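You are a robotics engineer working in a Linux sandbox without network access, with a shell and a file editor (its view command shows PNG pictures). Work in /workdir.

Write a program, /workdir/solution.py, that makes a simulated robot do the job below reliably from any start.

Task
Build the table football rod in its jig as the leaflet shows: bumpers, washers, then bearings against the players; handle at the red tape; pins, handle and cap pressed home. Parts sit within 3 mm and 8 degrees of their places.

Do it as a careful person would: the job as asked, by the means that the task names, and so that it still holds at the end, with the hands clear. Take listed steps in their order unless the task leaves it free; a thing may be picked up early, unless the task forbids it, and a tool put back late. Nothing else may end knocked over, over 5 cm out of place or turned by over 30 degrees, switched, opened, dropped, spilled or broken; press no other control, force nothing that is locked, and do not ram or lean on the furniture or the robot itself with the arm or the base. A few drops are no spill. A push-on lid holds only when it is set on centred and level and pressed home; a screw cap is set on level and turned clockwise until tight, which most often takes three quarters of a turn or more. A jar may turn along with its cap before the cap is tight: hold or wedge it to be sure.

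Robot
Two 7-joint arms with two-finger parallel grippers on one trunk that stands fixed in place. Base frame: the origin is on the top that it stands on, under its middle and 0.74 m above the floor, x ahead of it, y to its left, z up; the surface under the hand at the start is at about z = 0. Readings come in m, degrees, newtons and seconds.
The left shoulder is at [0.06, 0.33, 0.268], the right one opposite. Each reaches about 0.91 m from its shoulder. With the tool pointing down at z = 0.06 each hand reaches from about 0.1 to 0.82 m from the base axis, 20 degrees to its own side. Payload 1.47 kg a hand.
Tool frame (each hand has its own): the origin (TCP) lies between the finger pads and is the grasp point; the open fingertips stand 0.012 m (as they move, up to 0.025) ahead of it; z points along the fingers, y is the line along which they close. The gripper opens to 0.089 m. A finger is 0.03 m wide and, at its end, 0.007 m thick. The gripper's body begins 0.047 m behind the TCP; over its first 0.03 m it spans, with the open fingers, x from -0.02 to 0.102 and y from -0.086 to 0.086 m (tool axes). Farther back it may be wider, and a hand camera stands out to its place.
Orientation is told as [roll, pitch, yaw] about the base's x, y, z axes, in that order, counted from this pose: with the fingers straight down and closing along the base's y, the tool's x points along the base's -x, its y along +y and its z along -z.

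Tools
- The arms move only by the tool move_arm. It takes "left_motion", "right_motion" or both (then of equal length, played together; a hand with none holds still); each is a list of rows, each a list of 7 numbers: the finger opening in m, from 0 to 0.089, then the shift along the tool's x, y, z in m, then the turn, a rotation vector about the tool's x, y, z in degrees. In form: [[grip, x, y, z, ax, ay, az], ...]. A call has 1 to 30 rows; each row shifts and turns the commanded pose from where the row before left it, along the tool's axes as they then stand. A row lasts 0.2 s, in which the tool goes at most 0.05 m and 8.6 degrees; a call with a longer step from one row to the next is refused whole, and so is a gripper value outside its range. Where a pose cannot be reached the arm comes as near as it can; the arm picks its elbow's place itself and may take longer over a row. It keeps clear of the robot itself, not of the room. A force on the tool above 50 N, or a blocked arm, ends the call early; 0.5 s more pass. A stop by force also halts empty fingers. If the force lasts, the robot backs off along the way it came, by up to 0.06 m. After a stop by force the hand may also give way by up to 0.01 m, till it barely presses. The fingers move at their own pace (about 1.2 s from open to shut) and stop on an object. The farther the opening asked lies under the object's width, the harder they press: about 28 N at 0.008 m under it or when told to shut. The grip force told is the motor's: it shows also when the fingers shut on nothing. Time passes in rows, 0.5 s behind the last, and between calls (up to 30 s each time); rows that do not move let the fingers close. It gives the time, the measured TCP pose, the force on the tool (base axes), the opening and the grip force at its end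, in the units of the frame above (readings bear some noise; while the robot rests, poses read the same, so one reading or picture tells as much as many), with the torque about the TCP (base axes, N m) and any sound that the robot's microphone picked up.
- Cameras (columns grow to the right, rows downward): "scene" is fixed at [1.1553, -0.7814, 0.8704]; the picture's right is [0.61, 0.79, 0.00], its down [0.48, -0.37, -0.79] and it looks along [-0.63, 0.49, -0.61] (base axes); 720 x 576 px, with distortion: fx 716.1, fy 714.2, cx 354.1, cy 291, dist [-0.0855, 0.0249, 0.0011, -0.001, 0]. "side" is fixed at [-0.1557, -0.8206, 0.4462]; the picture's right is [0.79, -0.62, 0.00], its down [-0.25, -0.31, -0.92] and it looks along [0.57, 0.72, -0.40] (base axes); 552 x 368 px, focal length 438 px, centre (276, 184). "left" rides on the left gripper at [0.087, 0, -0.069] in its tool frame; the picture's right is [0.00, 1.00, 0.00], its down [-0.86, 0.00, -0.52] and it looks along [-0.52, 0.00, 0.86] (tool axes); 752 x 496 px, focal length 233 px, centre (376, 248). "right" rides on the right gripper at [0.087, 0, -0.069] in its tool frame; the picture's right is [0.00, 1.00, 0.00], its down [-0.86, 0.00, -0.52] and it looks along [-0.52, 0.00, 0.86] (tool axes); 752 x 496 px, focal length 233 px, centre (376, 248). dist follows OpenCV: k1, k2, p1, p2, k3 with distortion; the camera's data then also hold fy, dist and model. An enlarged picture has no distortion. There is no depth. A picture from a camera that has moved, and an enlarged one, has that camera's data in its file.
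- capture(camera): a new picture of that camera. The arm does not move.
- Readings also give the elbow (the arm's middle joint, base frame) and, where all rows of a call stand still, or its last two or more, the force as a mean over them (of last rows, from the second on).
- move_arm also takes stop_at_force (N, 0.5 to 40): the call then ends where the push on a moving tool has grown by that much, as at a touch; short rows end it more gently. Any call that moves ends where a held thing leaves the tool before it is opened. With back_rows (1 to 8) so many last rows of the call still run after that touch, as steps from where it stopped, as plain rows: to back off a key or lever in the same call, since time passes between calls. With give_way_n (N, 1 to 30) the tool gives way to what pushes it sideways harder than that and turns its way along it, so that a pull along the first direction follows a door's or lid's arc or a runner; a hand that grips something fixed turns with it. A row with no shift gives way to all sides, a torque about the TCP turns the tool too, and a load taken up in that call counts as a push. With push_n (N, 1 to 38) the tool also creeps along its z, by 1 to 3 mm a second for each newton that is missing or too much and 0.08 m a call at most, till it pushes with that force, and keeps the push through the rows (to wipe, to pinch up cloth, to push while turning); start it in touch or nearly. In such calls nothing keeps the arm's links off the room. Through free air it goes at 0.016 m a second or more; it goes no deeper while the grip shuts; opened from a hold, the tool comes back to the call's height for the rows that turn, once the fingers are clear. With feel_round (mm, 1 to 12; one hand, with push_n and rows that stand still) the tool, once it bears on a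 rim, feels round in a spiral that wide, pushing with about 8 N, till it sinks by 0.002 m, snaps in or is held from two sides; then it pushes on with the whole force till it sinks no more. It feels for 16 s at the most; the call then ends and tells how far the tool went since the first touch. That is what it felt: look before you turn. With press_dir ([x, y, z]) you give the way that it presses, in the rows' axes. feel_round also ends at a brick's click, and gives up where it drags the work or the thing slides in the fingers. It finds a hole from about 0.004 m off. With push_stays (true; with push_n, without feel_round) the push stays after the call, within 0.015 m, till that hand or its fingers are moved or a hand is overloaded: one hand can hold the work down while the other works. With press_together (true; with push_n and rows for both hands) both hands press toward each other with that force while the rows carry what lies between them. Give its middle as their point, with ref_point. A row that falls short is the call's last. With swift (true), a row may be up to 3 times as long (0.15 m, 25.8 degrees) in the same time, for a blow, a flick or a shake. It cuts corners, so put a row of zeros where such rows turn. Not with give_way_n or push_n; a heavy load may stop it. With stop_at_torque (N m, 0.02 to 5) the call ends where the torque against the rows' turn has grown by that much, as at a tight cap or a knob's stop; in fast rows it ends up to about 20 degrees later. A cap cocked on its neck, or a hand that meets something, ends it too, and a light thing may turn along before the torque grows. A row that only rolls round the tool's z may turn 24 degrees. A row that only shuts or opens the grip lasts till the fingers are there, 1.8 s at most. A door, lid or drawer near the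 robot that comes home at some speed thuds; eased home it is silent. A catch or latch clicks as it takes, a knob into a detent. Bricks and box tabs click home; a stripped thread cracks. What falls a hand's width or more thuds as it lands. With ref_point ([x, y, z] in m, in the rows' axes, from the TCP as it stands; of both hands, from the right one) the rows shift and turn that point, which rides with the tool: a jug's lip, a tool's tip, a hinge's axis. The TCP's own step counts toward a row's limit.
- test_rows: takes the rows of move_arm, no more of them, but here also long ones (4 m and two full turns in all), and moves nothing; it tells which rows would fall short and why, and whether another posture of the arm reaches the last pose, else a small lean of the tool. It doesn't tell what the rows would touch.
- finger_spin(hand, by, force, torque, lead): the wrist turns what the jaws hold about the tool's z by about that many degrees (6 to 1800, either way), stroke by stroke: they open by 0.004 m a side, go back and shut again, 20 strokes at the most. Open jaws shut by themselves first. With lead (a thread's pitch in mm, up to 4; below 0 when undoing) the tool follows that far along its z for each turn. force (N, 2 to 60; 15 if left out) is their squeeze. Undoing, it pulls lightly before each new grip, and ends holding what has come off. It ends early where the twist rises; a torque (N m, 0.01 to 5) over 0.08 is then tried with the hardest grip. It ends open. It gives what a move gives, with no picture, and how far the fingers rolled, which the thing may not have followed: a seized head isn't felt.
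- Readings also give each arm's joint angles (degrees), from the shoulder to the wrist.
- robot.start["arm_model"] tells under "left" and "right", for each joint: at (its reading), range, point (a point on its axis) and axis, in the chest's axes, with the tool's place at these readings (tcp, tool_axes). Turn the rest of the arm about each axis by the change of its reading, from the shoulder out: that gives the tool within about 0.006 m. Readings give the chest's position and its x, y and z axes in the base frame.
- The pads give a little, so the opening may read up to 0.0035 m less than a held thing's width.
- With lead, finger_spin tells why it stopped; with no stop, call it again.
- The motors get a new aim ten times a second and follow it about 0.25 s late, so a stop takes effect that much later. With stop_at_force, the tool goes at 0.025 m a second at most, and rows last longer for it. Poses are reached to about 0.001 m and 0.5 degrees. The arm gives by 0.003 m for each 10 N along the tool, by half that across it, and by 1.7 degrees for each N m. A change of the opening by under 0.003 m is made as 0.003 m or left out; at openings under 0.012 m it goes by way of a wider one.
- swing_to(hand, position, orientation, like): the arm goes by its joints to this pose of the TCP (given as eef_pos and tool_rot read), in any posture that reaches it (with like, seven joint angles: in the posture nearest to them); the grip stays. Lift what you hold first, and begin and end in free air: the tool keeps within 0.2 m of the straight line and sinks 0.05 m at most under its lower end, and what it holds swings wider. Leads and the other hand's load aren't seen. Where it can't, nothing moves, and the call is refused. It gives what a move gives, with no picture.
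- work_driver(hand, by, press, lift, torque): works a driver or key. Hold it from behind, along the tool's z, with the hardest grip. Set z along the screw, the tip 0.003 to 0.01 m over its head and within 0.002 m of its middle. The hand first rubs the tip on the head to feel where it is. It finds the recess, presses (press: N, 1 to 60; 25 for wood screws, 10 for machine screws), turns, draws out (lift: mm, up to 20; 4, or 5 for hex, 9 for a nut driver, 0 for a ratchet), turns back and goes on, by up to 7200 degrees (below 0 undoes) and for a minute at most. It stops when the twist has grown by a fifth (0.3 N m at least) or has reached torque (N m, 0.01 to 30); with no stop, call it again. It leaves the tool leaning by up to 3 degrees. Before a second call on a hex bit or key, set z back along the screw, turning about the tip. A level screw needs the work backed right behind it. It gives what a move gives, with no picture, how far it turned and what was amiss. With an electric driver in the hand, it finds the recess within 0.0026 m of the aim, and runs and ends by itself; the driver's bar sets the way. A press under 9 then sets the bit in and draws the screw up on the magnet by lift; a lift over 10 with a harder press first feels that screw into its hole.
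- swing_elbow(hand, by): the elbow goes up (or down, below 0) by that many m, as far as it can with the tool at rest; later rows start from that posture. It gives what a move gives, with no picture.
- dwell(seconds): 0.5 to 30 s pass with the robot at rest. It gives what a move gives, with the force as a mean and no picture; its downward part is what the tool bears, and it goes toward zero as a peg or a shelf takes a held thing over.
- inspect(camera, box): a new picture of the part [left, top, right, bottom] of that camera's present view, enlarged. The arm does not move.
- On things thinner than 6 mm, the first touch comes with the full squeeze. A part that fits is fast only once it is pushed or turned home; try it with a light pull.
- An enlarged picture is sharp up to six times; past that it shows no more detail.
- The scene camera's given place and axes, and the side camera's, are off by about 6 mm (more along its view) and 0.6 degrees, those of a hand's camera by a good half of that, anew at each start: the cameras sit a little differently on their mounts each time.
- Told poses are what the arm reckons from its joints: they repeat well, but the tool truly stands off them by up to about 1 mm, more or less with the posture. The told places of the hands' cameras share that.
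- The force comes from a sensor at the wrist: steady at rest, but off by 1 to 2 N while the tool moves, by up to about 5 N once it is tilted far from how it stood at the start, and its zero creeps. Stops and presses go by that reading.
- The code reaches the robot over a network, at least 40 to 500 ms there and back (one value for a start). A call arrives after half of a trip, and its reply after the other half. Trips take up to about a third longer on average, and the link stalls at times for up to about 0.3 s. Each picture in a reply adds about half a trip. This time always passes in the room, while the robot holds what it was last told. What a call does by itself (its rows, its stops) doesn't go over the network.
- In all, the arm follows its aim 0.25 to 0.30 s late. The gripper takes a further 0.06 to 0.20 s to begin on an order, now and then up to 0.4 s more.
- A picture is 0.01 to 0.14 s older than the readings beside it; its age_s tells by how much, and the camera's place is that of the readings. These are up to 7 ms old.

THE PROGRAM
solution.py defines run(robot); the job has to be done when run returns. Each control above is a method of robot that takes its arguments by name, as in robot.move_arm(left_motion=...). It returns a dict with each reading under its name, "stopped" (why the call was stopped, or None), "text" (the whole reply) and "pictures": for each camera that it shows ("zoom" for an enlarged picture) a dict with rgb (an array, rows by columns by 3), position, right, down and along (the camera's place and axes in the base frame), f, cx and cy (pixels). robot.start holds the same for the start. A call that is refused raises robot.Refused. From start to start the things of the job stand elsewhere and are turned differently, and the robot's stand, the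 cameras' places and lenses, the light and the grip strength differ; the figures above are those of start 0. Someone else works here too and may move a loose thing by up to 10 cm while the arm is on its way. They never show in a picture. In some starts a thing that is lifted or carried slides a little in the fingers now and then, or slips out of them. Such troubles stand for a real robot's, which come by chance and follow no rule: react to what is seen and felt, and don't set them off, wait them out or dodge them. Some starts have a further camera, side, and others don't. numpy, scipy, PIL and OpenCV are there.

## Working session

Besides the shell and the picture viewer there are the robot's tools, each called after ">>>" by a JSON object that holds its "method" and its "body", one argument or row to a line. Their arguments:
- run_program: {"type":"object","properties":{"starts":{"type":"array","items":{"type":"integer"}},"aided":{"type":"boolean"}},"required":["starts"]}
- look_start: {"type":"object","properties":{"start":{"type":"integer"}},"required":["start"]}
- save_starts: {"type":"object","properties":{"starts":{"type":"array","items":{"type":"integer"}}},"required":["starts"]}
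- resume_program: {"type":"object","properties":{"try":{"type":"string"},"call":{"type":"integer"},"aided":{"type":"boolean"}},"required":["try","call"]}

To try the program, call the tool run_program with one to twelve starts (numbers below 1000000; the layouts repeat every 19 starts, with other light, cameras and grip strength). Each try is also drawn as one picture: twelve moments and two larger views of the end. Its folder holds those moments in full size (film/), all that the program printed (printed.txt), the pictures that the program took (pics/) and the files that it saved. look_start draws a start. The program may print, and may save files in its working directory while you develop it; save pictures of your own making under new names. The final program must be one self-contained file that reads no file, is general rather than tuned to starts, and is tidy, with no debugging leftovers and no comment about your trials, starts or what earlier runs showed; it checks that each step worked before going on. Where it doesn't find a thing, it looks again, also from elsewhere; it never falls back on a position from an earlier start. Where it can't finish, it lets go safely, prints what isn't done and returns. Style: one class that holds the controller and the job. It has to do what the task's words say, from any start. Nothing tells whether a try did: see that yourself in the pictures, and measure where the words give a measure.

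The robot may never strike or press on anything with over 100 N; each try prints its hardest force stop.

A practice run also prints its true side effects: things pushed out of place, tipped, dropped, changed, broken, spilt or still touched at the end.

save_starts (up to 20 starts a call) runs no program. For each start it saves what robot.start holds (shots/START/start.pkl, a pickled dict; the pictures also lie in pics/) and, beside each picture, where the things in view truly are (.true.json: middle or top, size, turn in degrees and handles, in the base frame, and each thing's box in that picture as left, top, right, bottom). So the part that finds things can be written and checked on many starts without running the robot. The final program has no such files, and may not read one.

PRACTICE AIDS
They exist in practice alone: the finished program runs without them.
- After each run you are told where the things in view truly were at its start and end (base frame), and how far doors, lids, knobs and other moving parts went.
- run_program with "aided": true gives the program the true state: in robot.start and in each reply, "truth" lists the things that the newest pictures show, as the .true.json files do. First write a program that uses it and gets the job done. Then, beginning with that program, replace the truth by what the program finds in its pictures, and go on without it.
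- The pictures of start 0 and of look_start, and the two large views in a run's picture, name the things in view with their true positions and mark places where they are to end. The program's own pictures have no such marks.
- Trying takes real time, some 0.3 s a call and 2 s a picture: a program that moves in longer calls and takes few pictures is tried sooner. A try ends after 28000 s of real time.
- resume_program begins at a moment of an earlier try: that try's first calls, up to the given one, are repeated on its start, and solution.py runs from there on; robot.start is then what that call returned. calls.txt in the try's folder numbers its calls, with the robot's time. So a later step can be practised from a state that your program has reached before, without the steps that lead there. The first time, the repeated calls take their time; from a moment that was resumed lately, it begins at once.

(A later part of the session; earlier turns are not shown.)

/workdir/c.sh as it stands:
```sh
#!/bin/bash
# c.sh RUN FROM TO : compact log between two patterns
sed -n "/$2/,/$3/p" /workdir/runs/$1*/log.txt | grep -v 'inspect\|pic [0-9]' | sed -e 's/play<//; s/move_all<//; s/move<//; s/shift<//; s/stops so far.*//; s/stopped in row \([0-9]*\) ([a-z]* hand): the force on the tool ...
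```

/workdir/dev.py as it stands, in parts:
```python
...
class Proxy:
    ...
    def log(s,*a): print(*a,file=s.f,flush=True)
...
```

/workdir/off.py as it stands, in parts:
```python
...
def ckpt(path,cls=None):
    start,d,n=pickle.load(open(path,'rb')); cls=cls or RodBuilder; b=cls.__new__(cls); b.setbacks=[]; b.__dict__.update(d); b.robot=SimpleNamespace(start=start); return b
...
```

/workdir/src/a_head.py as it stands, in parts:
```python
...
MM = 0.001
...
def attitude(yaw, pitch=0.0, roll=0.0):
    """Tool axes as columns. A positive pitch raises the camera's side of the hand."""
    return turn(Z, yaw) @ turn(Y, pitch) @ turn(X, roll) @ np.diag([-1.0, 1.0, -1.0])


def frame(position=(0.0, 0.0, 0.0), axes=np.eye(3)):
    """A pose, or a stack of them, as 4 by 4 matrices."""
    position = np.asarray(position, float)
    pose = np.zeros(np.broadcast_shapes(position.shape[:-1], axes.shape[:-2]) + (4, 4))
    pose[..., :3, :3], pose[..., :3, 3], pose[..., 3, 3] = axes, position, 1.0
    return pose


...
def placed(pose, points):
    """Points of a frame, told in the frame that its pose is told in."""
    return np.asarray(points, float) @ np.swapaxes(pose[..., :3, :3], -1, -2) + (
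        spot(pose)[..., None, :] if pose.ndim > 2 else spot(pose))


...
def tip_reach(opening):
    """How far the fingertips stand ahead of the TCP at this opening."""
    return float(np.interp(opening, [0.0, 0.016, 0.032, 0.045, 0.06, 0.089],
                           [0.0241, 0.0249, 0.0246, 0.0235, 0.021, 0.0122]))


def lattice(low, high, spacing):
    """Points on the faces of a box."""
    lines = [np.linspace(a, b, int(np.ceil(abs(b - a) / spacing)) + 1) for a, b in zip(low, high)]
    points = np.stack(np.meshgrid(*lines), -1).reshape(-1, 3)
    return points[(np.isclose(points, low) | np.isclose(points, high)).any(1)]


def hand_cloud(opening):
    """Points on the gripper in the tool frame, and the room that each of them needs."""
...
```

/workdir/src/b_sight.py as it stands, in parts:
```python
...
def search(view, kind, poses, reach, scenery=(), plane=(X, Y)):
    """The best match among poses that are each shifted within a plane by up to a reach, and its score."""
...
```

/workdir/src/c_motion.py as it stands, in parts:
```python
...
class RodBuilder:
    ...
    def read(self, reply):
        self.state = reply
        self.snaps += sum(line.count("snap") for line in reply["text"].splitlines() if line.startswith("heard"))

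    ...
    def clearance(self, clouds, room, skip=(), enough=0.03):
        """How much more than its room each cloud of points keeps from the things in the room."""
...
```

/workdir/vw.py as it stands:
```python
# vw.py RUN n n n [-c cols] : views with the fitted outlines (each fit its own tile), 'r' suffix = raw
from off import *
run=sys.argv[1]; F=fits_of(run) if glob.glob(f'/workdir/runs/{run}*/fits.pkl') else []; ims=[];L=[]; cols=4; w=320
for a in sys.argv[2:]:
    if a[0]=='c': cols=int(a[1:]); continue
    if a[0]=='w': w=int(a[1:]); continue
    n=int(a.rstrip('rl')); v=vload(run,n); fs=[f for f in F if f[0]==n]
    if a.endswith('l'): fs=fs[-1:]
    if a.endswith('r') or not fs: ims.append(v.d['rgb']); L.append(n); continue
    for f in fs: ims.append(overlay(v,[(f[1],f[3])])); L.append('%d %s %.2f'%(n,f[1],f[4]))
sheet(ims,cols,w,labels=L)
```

```bash
cd /workdir && grep -h "meet the other" runs/05*/log.txt | sed -e 's/ F\[.*q\[/ q[/; s/left hand out of reach, approached as far as the arm can//; s/play<//' | cut -c1-260; W=200 ./c.sh 054_start229 '^586 ' '^602 ' | grep -v 'fit pin'; python3 vw.py 054_start229 58l 60l 68l c3 w500
```

```text
187 309s move_all<move<swing<travel  L p[190.9, -188.7, 122.8] r[-0.1, -3.2, 90.5] F[-0.3, 0.4, -0.2] w52.0/0   : row 11 (row 11: the arm would meet the other arm; short by 0.004 m and 0.0 degrees)
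197 314s move_all<move<swing<travel  L p[191.5, -190.2, 122.6] r[-0.1, -3.4, 90.6] F[0.2, 0.2, 0.0] w52.0/0   : row 11 (row 11: the arm would meet the other arm; short by 0.005 m and 1.0 degrees)
233 309s move_all<move<swing<travel  L p[203.8, -252.5, 111.1] r[0.0, 12.0, 92.7] F[-0.7, 0.6, -0.4] w52.0/0   : row 12 (row 12: the arm would meet the other arm; short by 0.025 m and 3.0 degrees)
216 302s move_all<move<swing<travel  L p[202.9, -251.4, 110.6] r[-0.1, 11.8, 92.3] F[-0.4, 0.5, -0.8] w0.0/17   : row 12 (row 12: the arm would meet the other arm; short by 0.023 m and 2.0 degrees)
593 929s move_all<move<shift<pick {'stop_at_force': 5.0} L p[236.1, -351.8, 44.5] r[-0.2, 0.0, -114.6] F[-0.5, -0.1, -0.5] w31.6/0   : row 2 (row 2: the arm would meet the other arm; short by 0.003 m and 0.0 degrees)
597 938s move_all<move<swing<travel  L p[228.1, -342.7, 86.5] r[-1.6, 2.7, -115.9] F[-0.4, 0.0, -0.5] w31.6/0   : row 1 (row 1: the arm would meet the other arm; short by 0.011 m and 2.0 degrees)
613 955s move_all<move<shift<pick {'stop_at_force': 5.0} L p[235.9, -351.3, 45.8] r[0.0, -0.3, -116.1] F[-0.3, 0.1, -0.2] w31.6/0   : row 2 (row 2: the arm would meet the other arm; short by 0.003 m and 0.0 degrees)
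617 963s move_all<move<swing<travel  L p[227.5, -342.0, 85.9] r[-1.6, 2.6, -117.0] F[-0.2, -0.1, -0.5] w31.6/0   : row 1 (row 1: the arm would meet the other arm; short by 0.011 m and 3.0 degrees)
635 985s move_all<move<shift<pick  L p[233.2, -350.5, 28.9] r[-0.1, 0.1, -116.5] F[-3.7, 1.5, 1.1] w11.5/21   : row 1 (row 1: the arm would meet the other arm; short by 0.004 m and 0.0 degrees)
636 986s move_all<move<shift<pick  L p[233.2, -350.5, 28.9] r[-0.1, 0.1, -116.5] F[-3.7, 1.4, 1.1] w11.5/21   : row 1 (row 1: the arm would meet the other arm; short by 0.019 m and 0.0 degrees)
638 988s move_all<move<swing<travel  L p[233.2, -350.5, 28.9] r[-0.1, 0.1, -116.5] F[-3.7, 1.4, 1.2] w11.5/21   : row 1 (row 1: the arm would meet the other arm; short by 0.032 m and 7.0 degrees)
647 1000s move_all<move<swing<travel  L p[222.2, -339.0, 76.5] r[-0.8, -1.4, -127.7] F[-0.2, 0.0, -0.5] w31.6/0   : row 1 (row 1: the arm would meet the other arm; short by 0.028 m and 6.0 degrees)
712 1087s move_all<move<swing<travel  L p[200.0, -222.4, 125.8] r[3.0, -1.4, -168.3] F[-0.4, -0.1, -0.2] w31.6/0   : row 5 (row 5: the arm would meet the other arm; short by 0.018 m and 4.0 degrees)
714 1088s move_all<move<settle<pick  L p[200.2, -222.4, 126.0] r[3.1, -1.4, -168.3] F[-0.4, -0.1, -0.3] w31.6/0   : row 1 (row 1: the arm would meet the other arm; short by 0.018 m and 5.0 degrees)
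716 1091s move_all<move<settle<pick  L p[199.7, -224.1, 113.4] r[3.1, -1.4, -167.9] F[-0.1, 0.1, -0.1] w31.6/0   : row 1 (row 1: the arm would meet the other arm; short by 0.017 m and 5.0 degrees)
718 1095s move_all<move<shift<pick  L p[200.8, -223.8, 121.2] r[3.1, -1.4, -167.8] F[-0.1, -0.2, 0.0] w31.6/0   : row 2 (row 2: the arm would meet the other arm; short by 0.024 m and 0.0 degrees)
721 1100s move_all<move<swing<travel  L p[200.8, -223.9, 121.2] r[3.1, -1.4, -167.8] F[0.0, 0.0, 0.1] w31.6/0   : row 1 (row 1: the arm would meet the other arm; short by 0.026 m and 8.0 degrees)
723 1102s move_all<move<settle<pick  L p[200.8, -223.9, 121.2] r[3.1, -1.4, -167.8] F[-0.3, -0.2, 0.0] w31.6/0   : row 1 (row 1: the arm would meet the other arm; short by 0.02 m and 6.0 degrees)
725 1104s move_all<move<settle<pick  L p[200.7, -223.9, 110.0] r[3.1, -1.4, -167.8] F[-0.1, -0.1, 0.1] w31.6/0   : row 1 (row 1: the arm would meet the other arm; short by 0.02 m and 6.0 degrees)
727 1108s move_all<move<shift<pick  L p[201.1, -224.4, 122.0] r[3.1, -1.4, -167.8] F[-0.3, -0.2, -0.5] w31.6/0   : row 2 (row 2: the arm would meet the other arm; short by 0.02 m and 0.0 degrees)
730 1113s move_all<move<swing<travel  L p[201.1, -224.4, 121.7] r[3.1, -1.4, -167.8] F[-0.4, -0.2, -0.3] w31.6/0   : row 1 (row 1: the arm would meet the other arm; short by 0.026 m and 8.0 degrees)
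732 1115s move_all<move<settle<pick  L p[201.1, -224.4, 121.7] r[3.1, -1.4, -167.8] F[-0.3, -0.2, -0.4] w31.6/0   : row 1 (row 1: the arm would meet the other arm; short by 0.02 m and 6.0 degrees)
734 1117s move_all<move<settle<pick  L p[201.4, -224.7, 109.9] r[3.1, -1.4, -167.8] F[0.0, 0.1, 0.1] w31.6/0   : row 1 (row 1: the arm would meet the other arm; short by 0.02 m and 6.0 degrees)
736 1121s move_all<move<shift<pick  L p[201.1, -224.5, 121.3] r[3.1, -1.4, -167.8] F[-0.2, 0.0, -0.1] w31.6/0   : row 2 (row 2: the arm would meet the other arm; short by 0.02 m and 0.0 degrees)
739 1126s move_all<move<swing<travel  L p[201.1, -224.6, 121.3] r[3.1, -1.4, -167.8] F[-0.4, -0.1, 0.0] w31.6/0   : row 1 (row 1: the arm would meet the other arm; short by 0.026 m and 8.0 degrees)
741 1128s move_all<move<settle<pick  L p[201.1, -224.6, 121.3] r[3.1, -1.4, -167.8] F[-0.5, -0.1, -0.1] w31.6/0   : row 1 (row 1: the arm would meet the other arm; short by 0.02 m and 5.0 degrees)
743 1130s move_all<move<settle<pick  L p[201.1, -224.8, 110.0] r[3.1, -1.4, -167.8] F[-0.3, 0.1, -0.1] w31.6/0   : row 1 (row 1: the arm would meet the other arm; short by 0.02 m and 5.0 degrees)
745 1134s move_all<move<shift<pick  L p[201.7, -225.0, 121.9] r[3.1, -1.4, -167.8] F[-0.4, 0.0, -0.2] w31.6/0   : row 2 (row 2: the arm would meet the other arm; short by 0.02 m and 0.0 degrees)
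278 469s move_all<move<swing<travel  L p[193.5, -243.9, 105.6] r[-0.5, 11.4, 88.4] F[-0.2, 0.6, 0.2] w23.7/0   : row 13 (row 13: the arm would meet the other arm; short by 0.014 m and 2.0 degrees)
290 464s move_all<move<swing<travel  L p[258.1, -303.1, 140.5] r[5.7, 2.7, -155.1] F[0.1, 0.0, 0.0] w31.8/0   : row 9 (row 9: the arm would meet the other arm; short by 0.009 m and 7.0 degrees)
472 766s move_all<move<swing<travel  R p[273.8, 287.5, 131.2] r[-0.1, 0.2, 0.1] F[0.5, 0.2, -0.3] w50.0/0   right hand out of reach, approached as far as the arm can: row 13 (row 13: the arm would meet the other arm; short by 0.032 m and 5.0 degrees)
554 892s move_all<move<swing<travel  L p[251.4, -272.0, 81.8] r[0.0, -7.6, -29.4] F[0.4, 0.1, -0.2] w31.8/0   : row 7 (row 7: the arm would meet the other arm; short by 0.016 m and 1.0 degrees)
556 895s move_all<move<settle<pick  L p[250.5, -272.8, 79.7] r[0.0, -7.6, -29.4] F[0.2, 0.1, -0.1] w31.8/0   : row 1 (row 1: the arm would meet the other arm; short by 0.013 m and 1.0 degrees)
558 897s move_all<move<settle<pick  L p[249.8, -272.9, 68.6] r[0.0, -7.6, -29.4] F[0.4, 0.0, 0.0] w31.8/0   : row 1 (row 1: the arm would meet the other arm; short by 0.014 m and 1.0 degrees)
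563 909s move_all<move<swing<travel  L p[249.8, -274.7, 98.5] r[0.0, -7.6, -29.9] F[0.3, 0.1, 0.0] w31.8/0   : row 1 (row 1: the arm would meet the other arm; short by 0.026 m and 2.0 degrees)
565 911s move_all<move<settle<pick  L p[249.6, -274.5, 97.3] r[0.0, -7.6, -29.9] F[0.4, 0.0, 0.1] w31.8/0   : row 1 (row 1: the arm would meet the other arm; short by 0.014 m and 1.0 degrees)
567 913s move_all<move<settle<pick  L p[249.4, -274.3, 85.9] r[0.0, -7.6, -29.9] F[0.3, 0.0, 0.1] w31.8/0   : row 1 (row 1: the arm would meet the other arm; short by 0.014 m and 1.0 degrees)
572 926s move_all<move<swing<travel  L p[248.0, -277.5, 108.1] r[-0.1, -7.9, -30.4] F[0.3, 0.2, 0.0] w31.8/0   : row 1 (row 1: the arm would meet the other arm; short by 0.011 m and 0.0 degrees)
574 927s move_all<move<settle<pick  L p[248.2, -277.2, 108.0] r[-0.1, -7.9, -30.4] F[0.4, 0.1, -0.1] w31.8/0   : row 1 (row 1: the arm would meet the other arm; short by 0.017 m and 0.0 degrees)
576 930s move_all<move<settle<pick  L p[247.9, -277.2, 94.8] r[-0.1, -7.9, -30.4] F[0.4, 0.2, 0.2] w31.8/0   : row 1 (row 1: the arm would meet the other arm; short by 0.016 m and 0.0 degrees)
578 934s move_all<move<shift<pick  L p[248.0, -277.9, 124.3] r[-0.1, -7.9, -30.4] F[0.1, 0.1, -0.2] w31.8/0   : row 2 (row 2: the arm would meet the other arm; short by 0.013 m and 0.0 degrees)
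581 942s move_all<move<swing<travel  L p[246.9, -280.3, 111.0] r[-0.1, -7.8, -30.9] F[0.5, 0.2, -0.3] w31.8/0   : row 1 (row 1: the arm would meet the other arm; short by 0.011 m and 0.0 degrees)
583 944s move_all<move<settle<pick  L p[246.3, -280.8, 109.7] r[-0.1, -7.8, -30.9] F[0.4, 0.1, -0.1] w31.8/0   : row 1 (row 1: the arm would meet the other arm; short by 0.017 m and 0.0 degrees)
584 945s move_all<move<shift<pick {'stop_at_force': 6.0} L p[246.3, -280.7, 109.8] r[-0.1, -7.8, -30.9] F[0.2, 0.1, 0.0] w31.8/0   : row 1 (row 1: the arm would meet the other arm; short by 0.006 m and 0.0 degrees)
585 946s move_all<move<settle<pick  L p[246.2, -280.7, 109.8] r[-0.1, -7.8, -30.9] F[0.4, 0.1, 0.1] w31.8/0   : row 1 (row 1: the arm would meet the other arm; short by 0.016 m and 0.0 degrees)
587 950s move_all<move<shift<pick  L p[246.4, -279.9, 111.7] r[-0.1, -7.8, -30.9] F[0.3, 0.2, -0.1] w31.8/0   : row 1 (row 1: the arm would meet the other arm; short by 0.02 m and 0.0 degrees)
590 958s move_all<move<swing<travel  L p[246.2, -280.1, 110.5] r[-0.1, -7.8, -30.9] F[0.4, 0.4, -0.1] w31.8/0   : row 1 (row 1: the arm would meet the other arm; short by 0.034 m and 1.0 degrees)
592 960s move_all<move<settle<pick  L p[246.2, -280.2, 110.7] r[-0.1, -7.8, -30.9] F[0.3, 0.3, -0.2] w31.8/0   : row 1 (row 1: the arm would meet the other arm; short by 0.018 m and 0.0 degrees)
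593 961s move_all<move<shift<pick {'stop_at_force': 6.0} L p[246.1, -279.9, 109.4] r[-0.1, -7.8, -30.9] F[0.3, 0.2, 0.0] w31.8/0   : row 1 (row 1: the arm would meet the other arm; short by 0.005 m and 0.0 degrees)
594 962s move_all<move<settle<pick  L p[246.1, -280.0, 109.4] r[-0.1, -7.8, -30.9] F[0.4, 0.2, -0.1] w31.8/0   : row 1 (row 1: the arm would meet the other arm; short by 0.016 m and 0.0 degrees)
595 963s move_all<move<shift<pick {'stop_at_force': 5.0} L p[246.1, -280.0, 109.4] r[-0.1, -7.8, -30.9] F[0.3, 0.1, -0.1] w31.8/0   : row 2 (row 2: the arm would meet the other arm; short by 0.003 m and 0.0 degrees)
596 964s move_all<move<shift<pick  L p[246.3, -280.1, 111.4] r[-0.1, -7.9, -30.9] F[0.5, 0.0, 0.0] w31.8/0   : row 1 (row 1: the arm would meet the other arm; short by 0.023 m and 0.0 degrees)
599 972s move_all<move<swing<travel  L p[246.3, -280.1, 111.3] r[-0.1, -7.8, -30.9] F[0.5, 0.0, -0.1] w31.8/0   : row 1 (row 1: the arm would meet the other arm; short by 0.035 m and 1.0 degrees)
601 974s move_all<move<settle<pick  L p[246.3, -280.1, 110.3] r[-0.1, -7.8, -30.9] F[0.5, 0.0, 0.0] w31.8/0   : row 1 (row 1: the arm would meet the other arm; short by 0.017 m and 0.0 degrees)
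602 975s move_all<move<shift<pick {'stop_at_force': 6.0} L p[246.3, -280.2, 110.4] r[-0.1, -7.8, -30.9] F[0.5, 0.0, -0.1] w31.8/0   : row 1 (row 1: the arm would meet the other arm; short by 0.006 m and 0.0 degrees)
603 976s move_all<move<settle<pick  L p[246.3, -280.1, 110.4] r[-0.1, -7.8, -30.9] F[0.4, 0.1, 0.1] w31.8/0   : row 1 (row 1: the arm would meet the other arm; short by 0.016 m and 0.0 degrees)
605 980s move_all<move<shift<pick  L p[246.3, -280.1, 110.4] r[-0.1, -7.8, -30.9] F[0.5, -0.1, 0.1] w31.8/0   : row 1 (row 1: the arm would meet the other arm; short by 0.025 m and 0.0 degrees)
608 988s move_all<move<swing<travel  L p[246.3, -280.1, 110.4] r[-0.1, -7.8, -30.9] F[0.5, 0.0, 0.0] w31.8/0   : row 1 (row 1: the arm would meet the other arm; short by 0.034 m and 1.0 degrees)
610 990s move_all<move<settle<pick  L p[246.3, -280.1, 110.4] r[-0.1, -7.8, -30.9] F[0.5, 0.0, -0.1] w31.8/0   : row 1 (row 1: the arm would meet the other arm; short by 0.018 m and 1.0 degrees)
611 991s move_all<move<shift<pick {'stop_at_force': 6.0} L p[246.3, -280.2, 110.4] r[-0.1, -7.8, -30.9] F[0.5, 0.0, 0.0] w31.8/0   : row 1 (row 1: the arm would meet the other arm; short by 0.006 m and 0.0 degrees)
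612 992s move_all<move<settle<pick  L p[246.3, -280.1, 110.4] r[-0.1, -7.8, -30.9] F[0.5, -0.1, 0.1] w31.8/0   : row 1 (row 1: the arm would meet the other arm; short by 0.016 m and 0.0 degrees)
614 995s move_all<move<shift<pick  L p[246.3, -280.1, 110.4] r[-0.1, -7.8, -30.9] F[0.5, -0.2, 0.1] w31.8/0   : row 1 (row 1: the arm would meet the other arm; short by 0.025 m and 0.0 degrees)
617 1003s move_all<move<swing<travel  L p[246.3, -280.1, 110.4] r[-0.1, -7.8, -30.9] F[0.6, 0.0, 0.1] w31.8/0   : row 1 (row 1: the arm would meet the other arm; short by 0.034 m and 2.0 degrees)
619 1004s move_all<move<settle<pick  L p[246.3, -280.1, 110.4] r[-0.1, -7.8, -30.9] F[0.4, -0.1, 0.0] w31.8/0   : row 1 (row 1: the arm would meet the other arm; short by 0.018 m and 0.0 degrees)
620 1006s move_all<move<shift<pick {'stop_at_force': 6.0} L p[246.3, -280.1, 110.4] r[-0.1, -7.8, -30.9] F[0.4, -0.1, 0.0] w31.8/0   : row 1 (row 1: the arm would meet the other arm; short by 0.006 m and 0.0 degrees)
621 1007s move_all<move<settle<pick  L p[246.3, -280.1, 110.4] r[-0.1, -7.8, -30.9] F[0.5, 0.0, 0.1] w31.8/0   : row 1 (row 1: the arm would meet the other arm; short by 0.016 m and 0.0 degrees)
623 1010s move_all<move<shift<pick  L p[246.3, -280.1, 110.4] r[-0.1, -7.8, -30.9] F[0.5, 0.0, 0.0] w31.8/0   : row 1 (row 1: the arm would meet the other arm; short by 0.025 m and 0.0 degrees)
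625 1013s move_all<move<shift<release  L p[246.9, -280.7, 110.3] r[-0.1, -7.8, -30.9] F[0.4, -0.1, -0.1] w45.9/0   : row 1 (row 1: the arm would meet the other arm; short by 0.007 m and 0.0 degrees)
626 1014s move_all<move<shift<release  L p[247.0, -280.6, 110.3] r[-0.1, -7.8, -30.9] F[0.5, -0.1, 0.0] w45.9/0   : row 1 (row 1: the arm would meet the other arm; short by 0.035 m and 0.0 degrees)
540 748s move_all<move<swing<travel  L p[213.5, -231.9, 84.8] r[0.0, 0.3, -167.9] F[0.4, 0.4, 0.6] w28.7/0   : row 12 (row 12: the arm would meet the other arm; short by 0.006 m and 0.0 degrees)
693 1024s move_all<move<swing<travel  L p[200.5, -181.3, 266.4] r[7.0, -7.0, 143.9] F[0.7, 0.7, -0.2] w28.0/0   : row 6 (row 6: the arm would meet the other arm; short by 0.02 m and 7.0 degrees)
695 1029s move_all<move<swing<travel  L p[200.6, -181.1, 266.7] r[7.1, -6.9, 143.3] F[0.6, 0.2, -0.1] w28.0/0   : row 1 (row 1: the arm would meet the other arm; short by 0.008 m and 7.0 degrees)
586 settle<pick  R p[128.2,-225.8,37.1] r[0,-30.1,-129.1] F[-0.4,0,0.0] w28.1/0   
587 set_grip<pick<fetch<set_pin  R p[128.3,-225.7,37.2] r[-0.1,-30.1,-129.1] F[0,0.2,0.1] w0.0/23   
588 set_grip<release<pick<fetch  R p[128.3,-225.8,37.2] r[0,-30.1,-129.1] F[-0.1,0.2,0] w28.1/0   
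589 release  R p[128.5,-225.8,52.3] r[0,-30.0,-129.1] F[-0.1,0.2,-0.1] w28.1/0   
590 release  R p[128.6,-226.0,87.1] r[0,-29.9,-129.1] F[-0.2,0.2,-0.2] w28.1/0   
  PLAN pin 1 right via [155.   0.   6.] 0.14 w8 dem0.49
  PLAN pin 2 right via [440.  15.   6.] 0.18 w12 dem0.44
591 set_grip<pick<fetch<set_pin  R p[128.7,-225.8,87.0] r[0,-30.1,-129.1] F[-0.2,0.3,-0.1] w24.1/0   
592 swing<travel<pick<fetch<set_pin  R p[216.9,-229.7,80.4] r[9.9,-29.8,-93.5] F[0,0.4,-0.1] w24.1/0 q[56,-25,2,169,-26,61,-14]  
593 travel<pick<fetch<set_pin  R p[216.4,-230.0,80.7] r[10.0,-29.8,-93.6] F[0.1,0.3,-0.2] w24.1/0   
595 settle<pick  R p[215.9,-228.7,61.5] r[9.9,-30.0,-91.6] F[-0.2,0.4,1.0] w16.8/0   
596 settle  R p[216.4,-229.0,61.0] r[10.0,-29.9,-91.6] F[-0.8,1.2,1.2] w16.8/0   
597 pick <6.0N> R p[215.9,-229.3,49.1] r[9.9,-30.0,-91.6] F[-0.2,0.6,0.8] w16.8/0   
598 settle<pick  R p[215.9,-229.3,49.1] r[9.9,-29.9,-91.6] F[-0.1,0.5,0.7] w16.8/0   
599 pick <5.0N> R p[215.6,-228.3,39.8] r[10.1,-30.0,-91.6] F[-0.8,0.2,2.7] w16.8/0  STOP r5
600 pick  R p[216.5,-228.9,89.5] r[10.0,-29.7,-91.5] F[0.4,0.7,0.2] w16.8/0   
  PLAN pin 1 right via [155.   0.   6.] 0.14 w8 dem0.49
  PLAN pin 2 right via [440.  15.   6.] 0.10 w12 dem0.44
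601 set_grip<pick<fetch<set_pin  R p[216.3,-229.1,89.4] r[9.9,-29.9,-91.6] F[0.4,0.6,0] w28.1/0   
602 swing<travel<pick<fetch<set_pin  R p[128.9,-225.7,86.9] r[-0.1,-29.7,-129.0] F[0,0.2,0] w28.1/0 q[55,-30,-1,169,1,70,2]  
```

View /workdir/pics/m0.png

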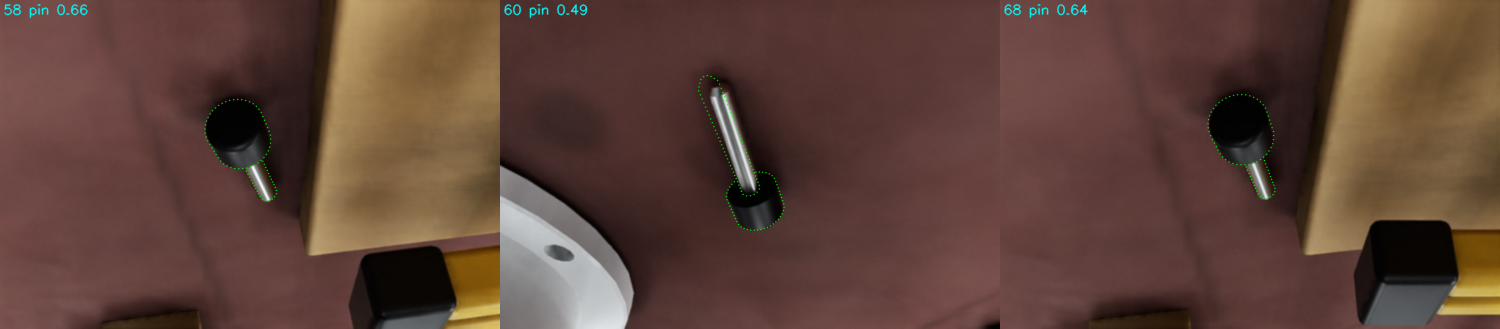

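```bash
cd /workdir && cat > t14.py <<'E'
exec(open('/workdir/off.py').read())
b=ckpt('runs/054_start229/ck_pin_2.pkl')
def dense(opening):
    half, tip = opening / 2 / MM, tip_reach(opening) / MM
    F=[((-11, half, tip - 4), (11, half + 7, tip)),((-15, half, tip - 34), (15, half + 7, tip - 4)),((-9, half + 7, tip - 42), (9, half + 13.5, tip - 8)),((-14, half + 4, tip - 58), (14, half + 22, tip - 42)),((-16, 10, -47), (16, 52 + half * 0.6, tip - 58)),((-22, 10, -77), (30, 66 + half * 0.45, -47)),((30, 12, -100), (102, 46, -50))]
    return [np.concatenate([lattice(a,c,1.5),lattice(a,c,1.5)*[1,-1,1]])*MM for a,c in F]
for p,r,w in (([215.6,-228.3,39.8],[10.1,-30,-91.6],.0168),([215.9,-229.3,49.1],[10.1,-30,-91.6],.0168),([215.9,-229.3,31],[10.1,-30,-91.6],.0168)):
    T=frame(np.array(p)*MM-b.bias['right'],attitude(r[2],r[1],r[0]))
    allt=b.things
    for t in allt:
        if t.kind in('jig','player','rest','rod','chest'):
            b.things=[t]; c=[b.clearance(placed(T,d)[None],0.)[0]*1e3 for d in dense(w)]
            if min(c)<10: print(p,t.name,np.round(c,1),'sparse',(b.clearance(placed(T,hand_cloud(w)[0])[None],hand_cloud(w)[1])*1e3).round(1))
    b.things=allt
print(len(hand_cloud(.02)[0]))
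E
python3 t14.py;  W=200 ./c.sh 054_start233 'CHECKPOINT ck_pin_3' 'CHECKPOINT end' | grep -v 'settle' | grep -E "PLAN|STEP|SHOVE|FOUND|STOP|set_grip<pick" | cut -c1-130 | head -40
```

```text
[215.6, -228.3, 39.8] jig 1 [ 3.   4.4 10.2 30.  30.  30.  21.9] sparse [3.]
[215.6, -228.3, 39.8] player 1 [11.5  5.2 -0.6  9.2 25.2 30.  30. ] sparse [0.3]
[215.9, -229.3, 49.1] player 1 [ 3.6  3.4 -2.4 16.6 30.  30.  30. ] sparse [-1.7]
[215.9, -229.3, 31] jig 1 [ 2.   2.6  1.6 28.5 30.  30.  13.2] sparse [2.]
[215.9, -229.3, 31] player 1 [20.   6.6  0.5  1.2 17.2 30.  30. ] sparse [1.5]
556
  PLAN pin 2 left via [155.   0.   6.] 0.30 w8 dem0.51
597 set_grip<pick<fetch<set_pin  L p[180.1,599.9,270.2] r[0.1,0,-120.1] F[0.3,0.1,0] w23.7/0   
616 set_grip<pick<fetch<set_pin  L p[217.3,-281.8,36.7] r[0.1,-10.0,174.7] F[0.6,0.8,2.6] w0.0/23  STOP stopped in row 1 (left han
  PLAN pin 2 left via [155.   0.   6.] 0.21 w8 dem0.51
620 set_grip<pick<fetch<set_pin  L p[217.2,-281.9,86.6] r[0.1,-10.0,174.7] F[0.4,0.5,0.1] w28.0/0   
635 set_grip<pick<fetch<set_pin  L p[217.7,-282.0,36.5] r[0,-9.9,172.7] F[1.2,0.9,3.0] w0.0/22   
  PLAN pin 2 left via [155.   0.   6.] 0.11 w8 dem0.51
  FOUND pin 2 [ 223. -283.    6.] -> [ 222. -285.    6.] 
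  PLAN pin 2 left via [155.   0.   6.] 0.13 w8 dem0.51
656 set_grip<pick<fetch<set_pin  L p[283.4,-248.9,111.3] r[0,12.0,30.0] F[0.3,0.2,0.1] w24.0/0   
668 set_grip<pick<fetch<set_pin  L p[217.1,-281.9,36.4] r[0.1,-10.0,172.8] F[0.4,0.4,2.8] w0.0/22   
  PLAN pin 2 left via [155.   0.   6.] 0.09 w8 dem0.51
  FOUND pin 2 [ 223. -282.    6.] -> [ 220. -287.    6.] 
  PLAN pin 2 left via [153.  -7.   6.] 0.14 w8 dem0.41
689 set_grip<pick<fetch<set_pin  L p[281.1,-252.2,111.0] r[-0.3,12.0,30.1] F[0.5,0.6,-0.2] w28.0/0   
STEP pin 3 Blocked
  PLAN pin 2 left via [153.  -7.   6.] 0.00 w8 dem0.41
  FOUND pin 2 [ 220. -287.    6.] -> [ 220. -287.    6.] 
  PLAN pin 2 left via [153.  -7.   6.] 0.00 w8 dem0.41
```

```bash
cd /workdir && for r in runs/05[0-4]*; do python3 - $r <<'E'
import sys,re,numpy as np
r=sys.argv[1]; out=[]; n=0
for l in open(r+'/log.txt'):
    m=re.search(r'INHAND (\w+) (\w+) \[(.*)\] (.*)',l)
    if m:
        v=np.array(m[3].split(),float); n+=1
        if np.linalg.norm(v)>2 or float(m[4])>4: out.append('%s%s%s'%(m[1][:3],v.round().astype(int).tolist(),m[4]))
    if 'left the tool' in l: out.append('DROP')
print(r[5:],n,*out)
E
done
```

```text
050_start201 0
050_start202 0
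050_start204 0 DROP
050_start213 0
051_start204 0
052_start204 33 DROP pin[-1, 0, 2]7.0 DROP pin[-3, 0, 3]15.4 han[-2, 0, 1]0.7
052_start211 13 pin[0, 0, 0]25.1
052_start213 14
052_start215 9 pla[4, 0, -10]26.1 DROP
053_start218 0
053_start219 7 pin[-4, 0, 4]2.8
053_start230 4
053_start234 4
054_start229 13
054_start232 35 pin[1, 0, -2]0.2 han[-2, 0, 1]0.8
054_start233 13 DROP
054_start237 3 DROP
054_start238 34 pin[-1, 0, -5]27.9
054_start249 31 han[-2, 0, 1]1.0
```

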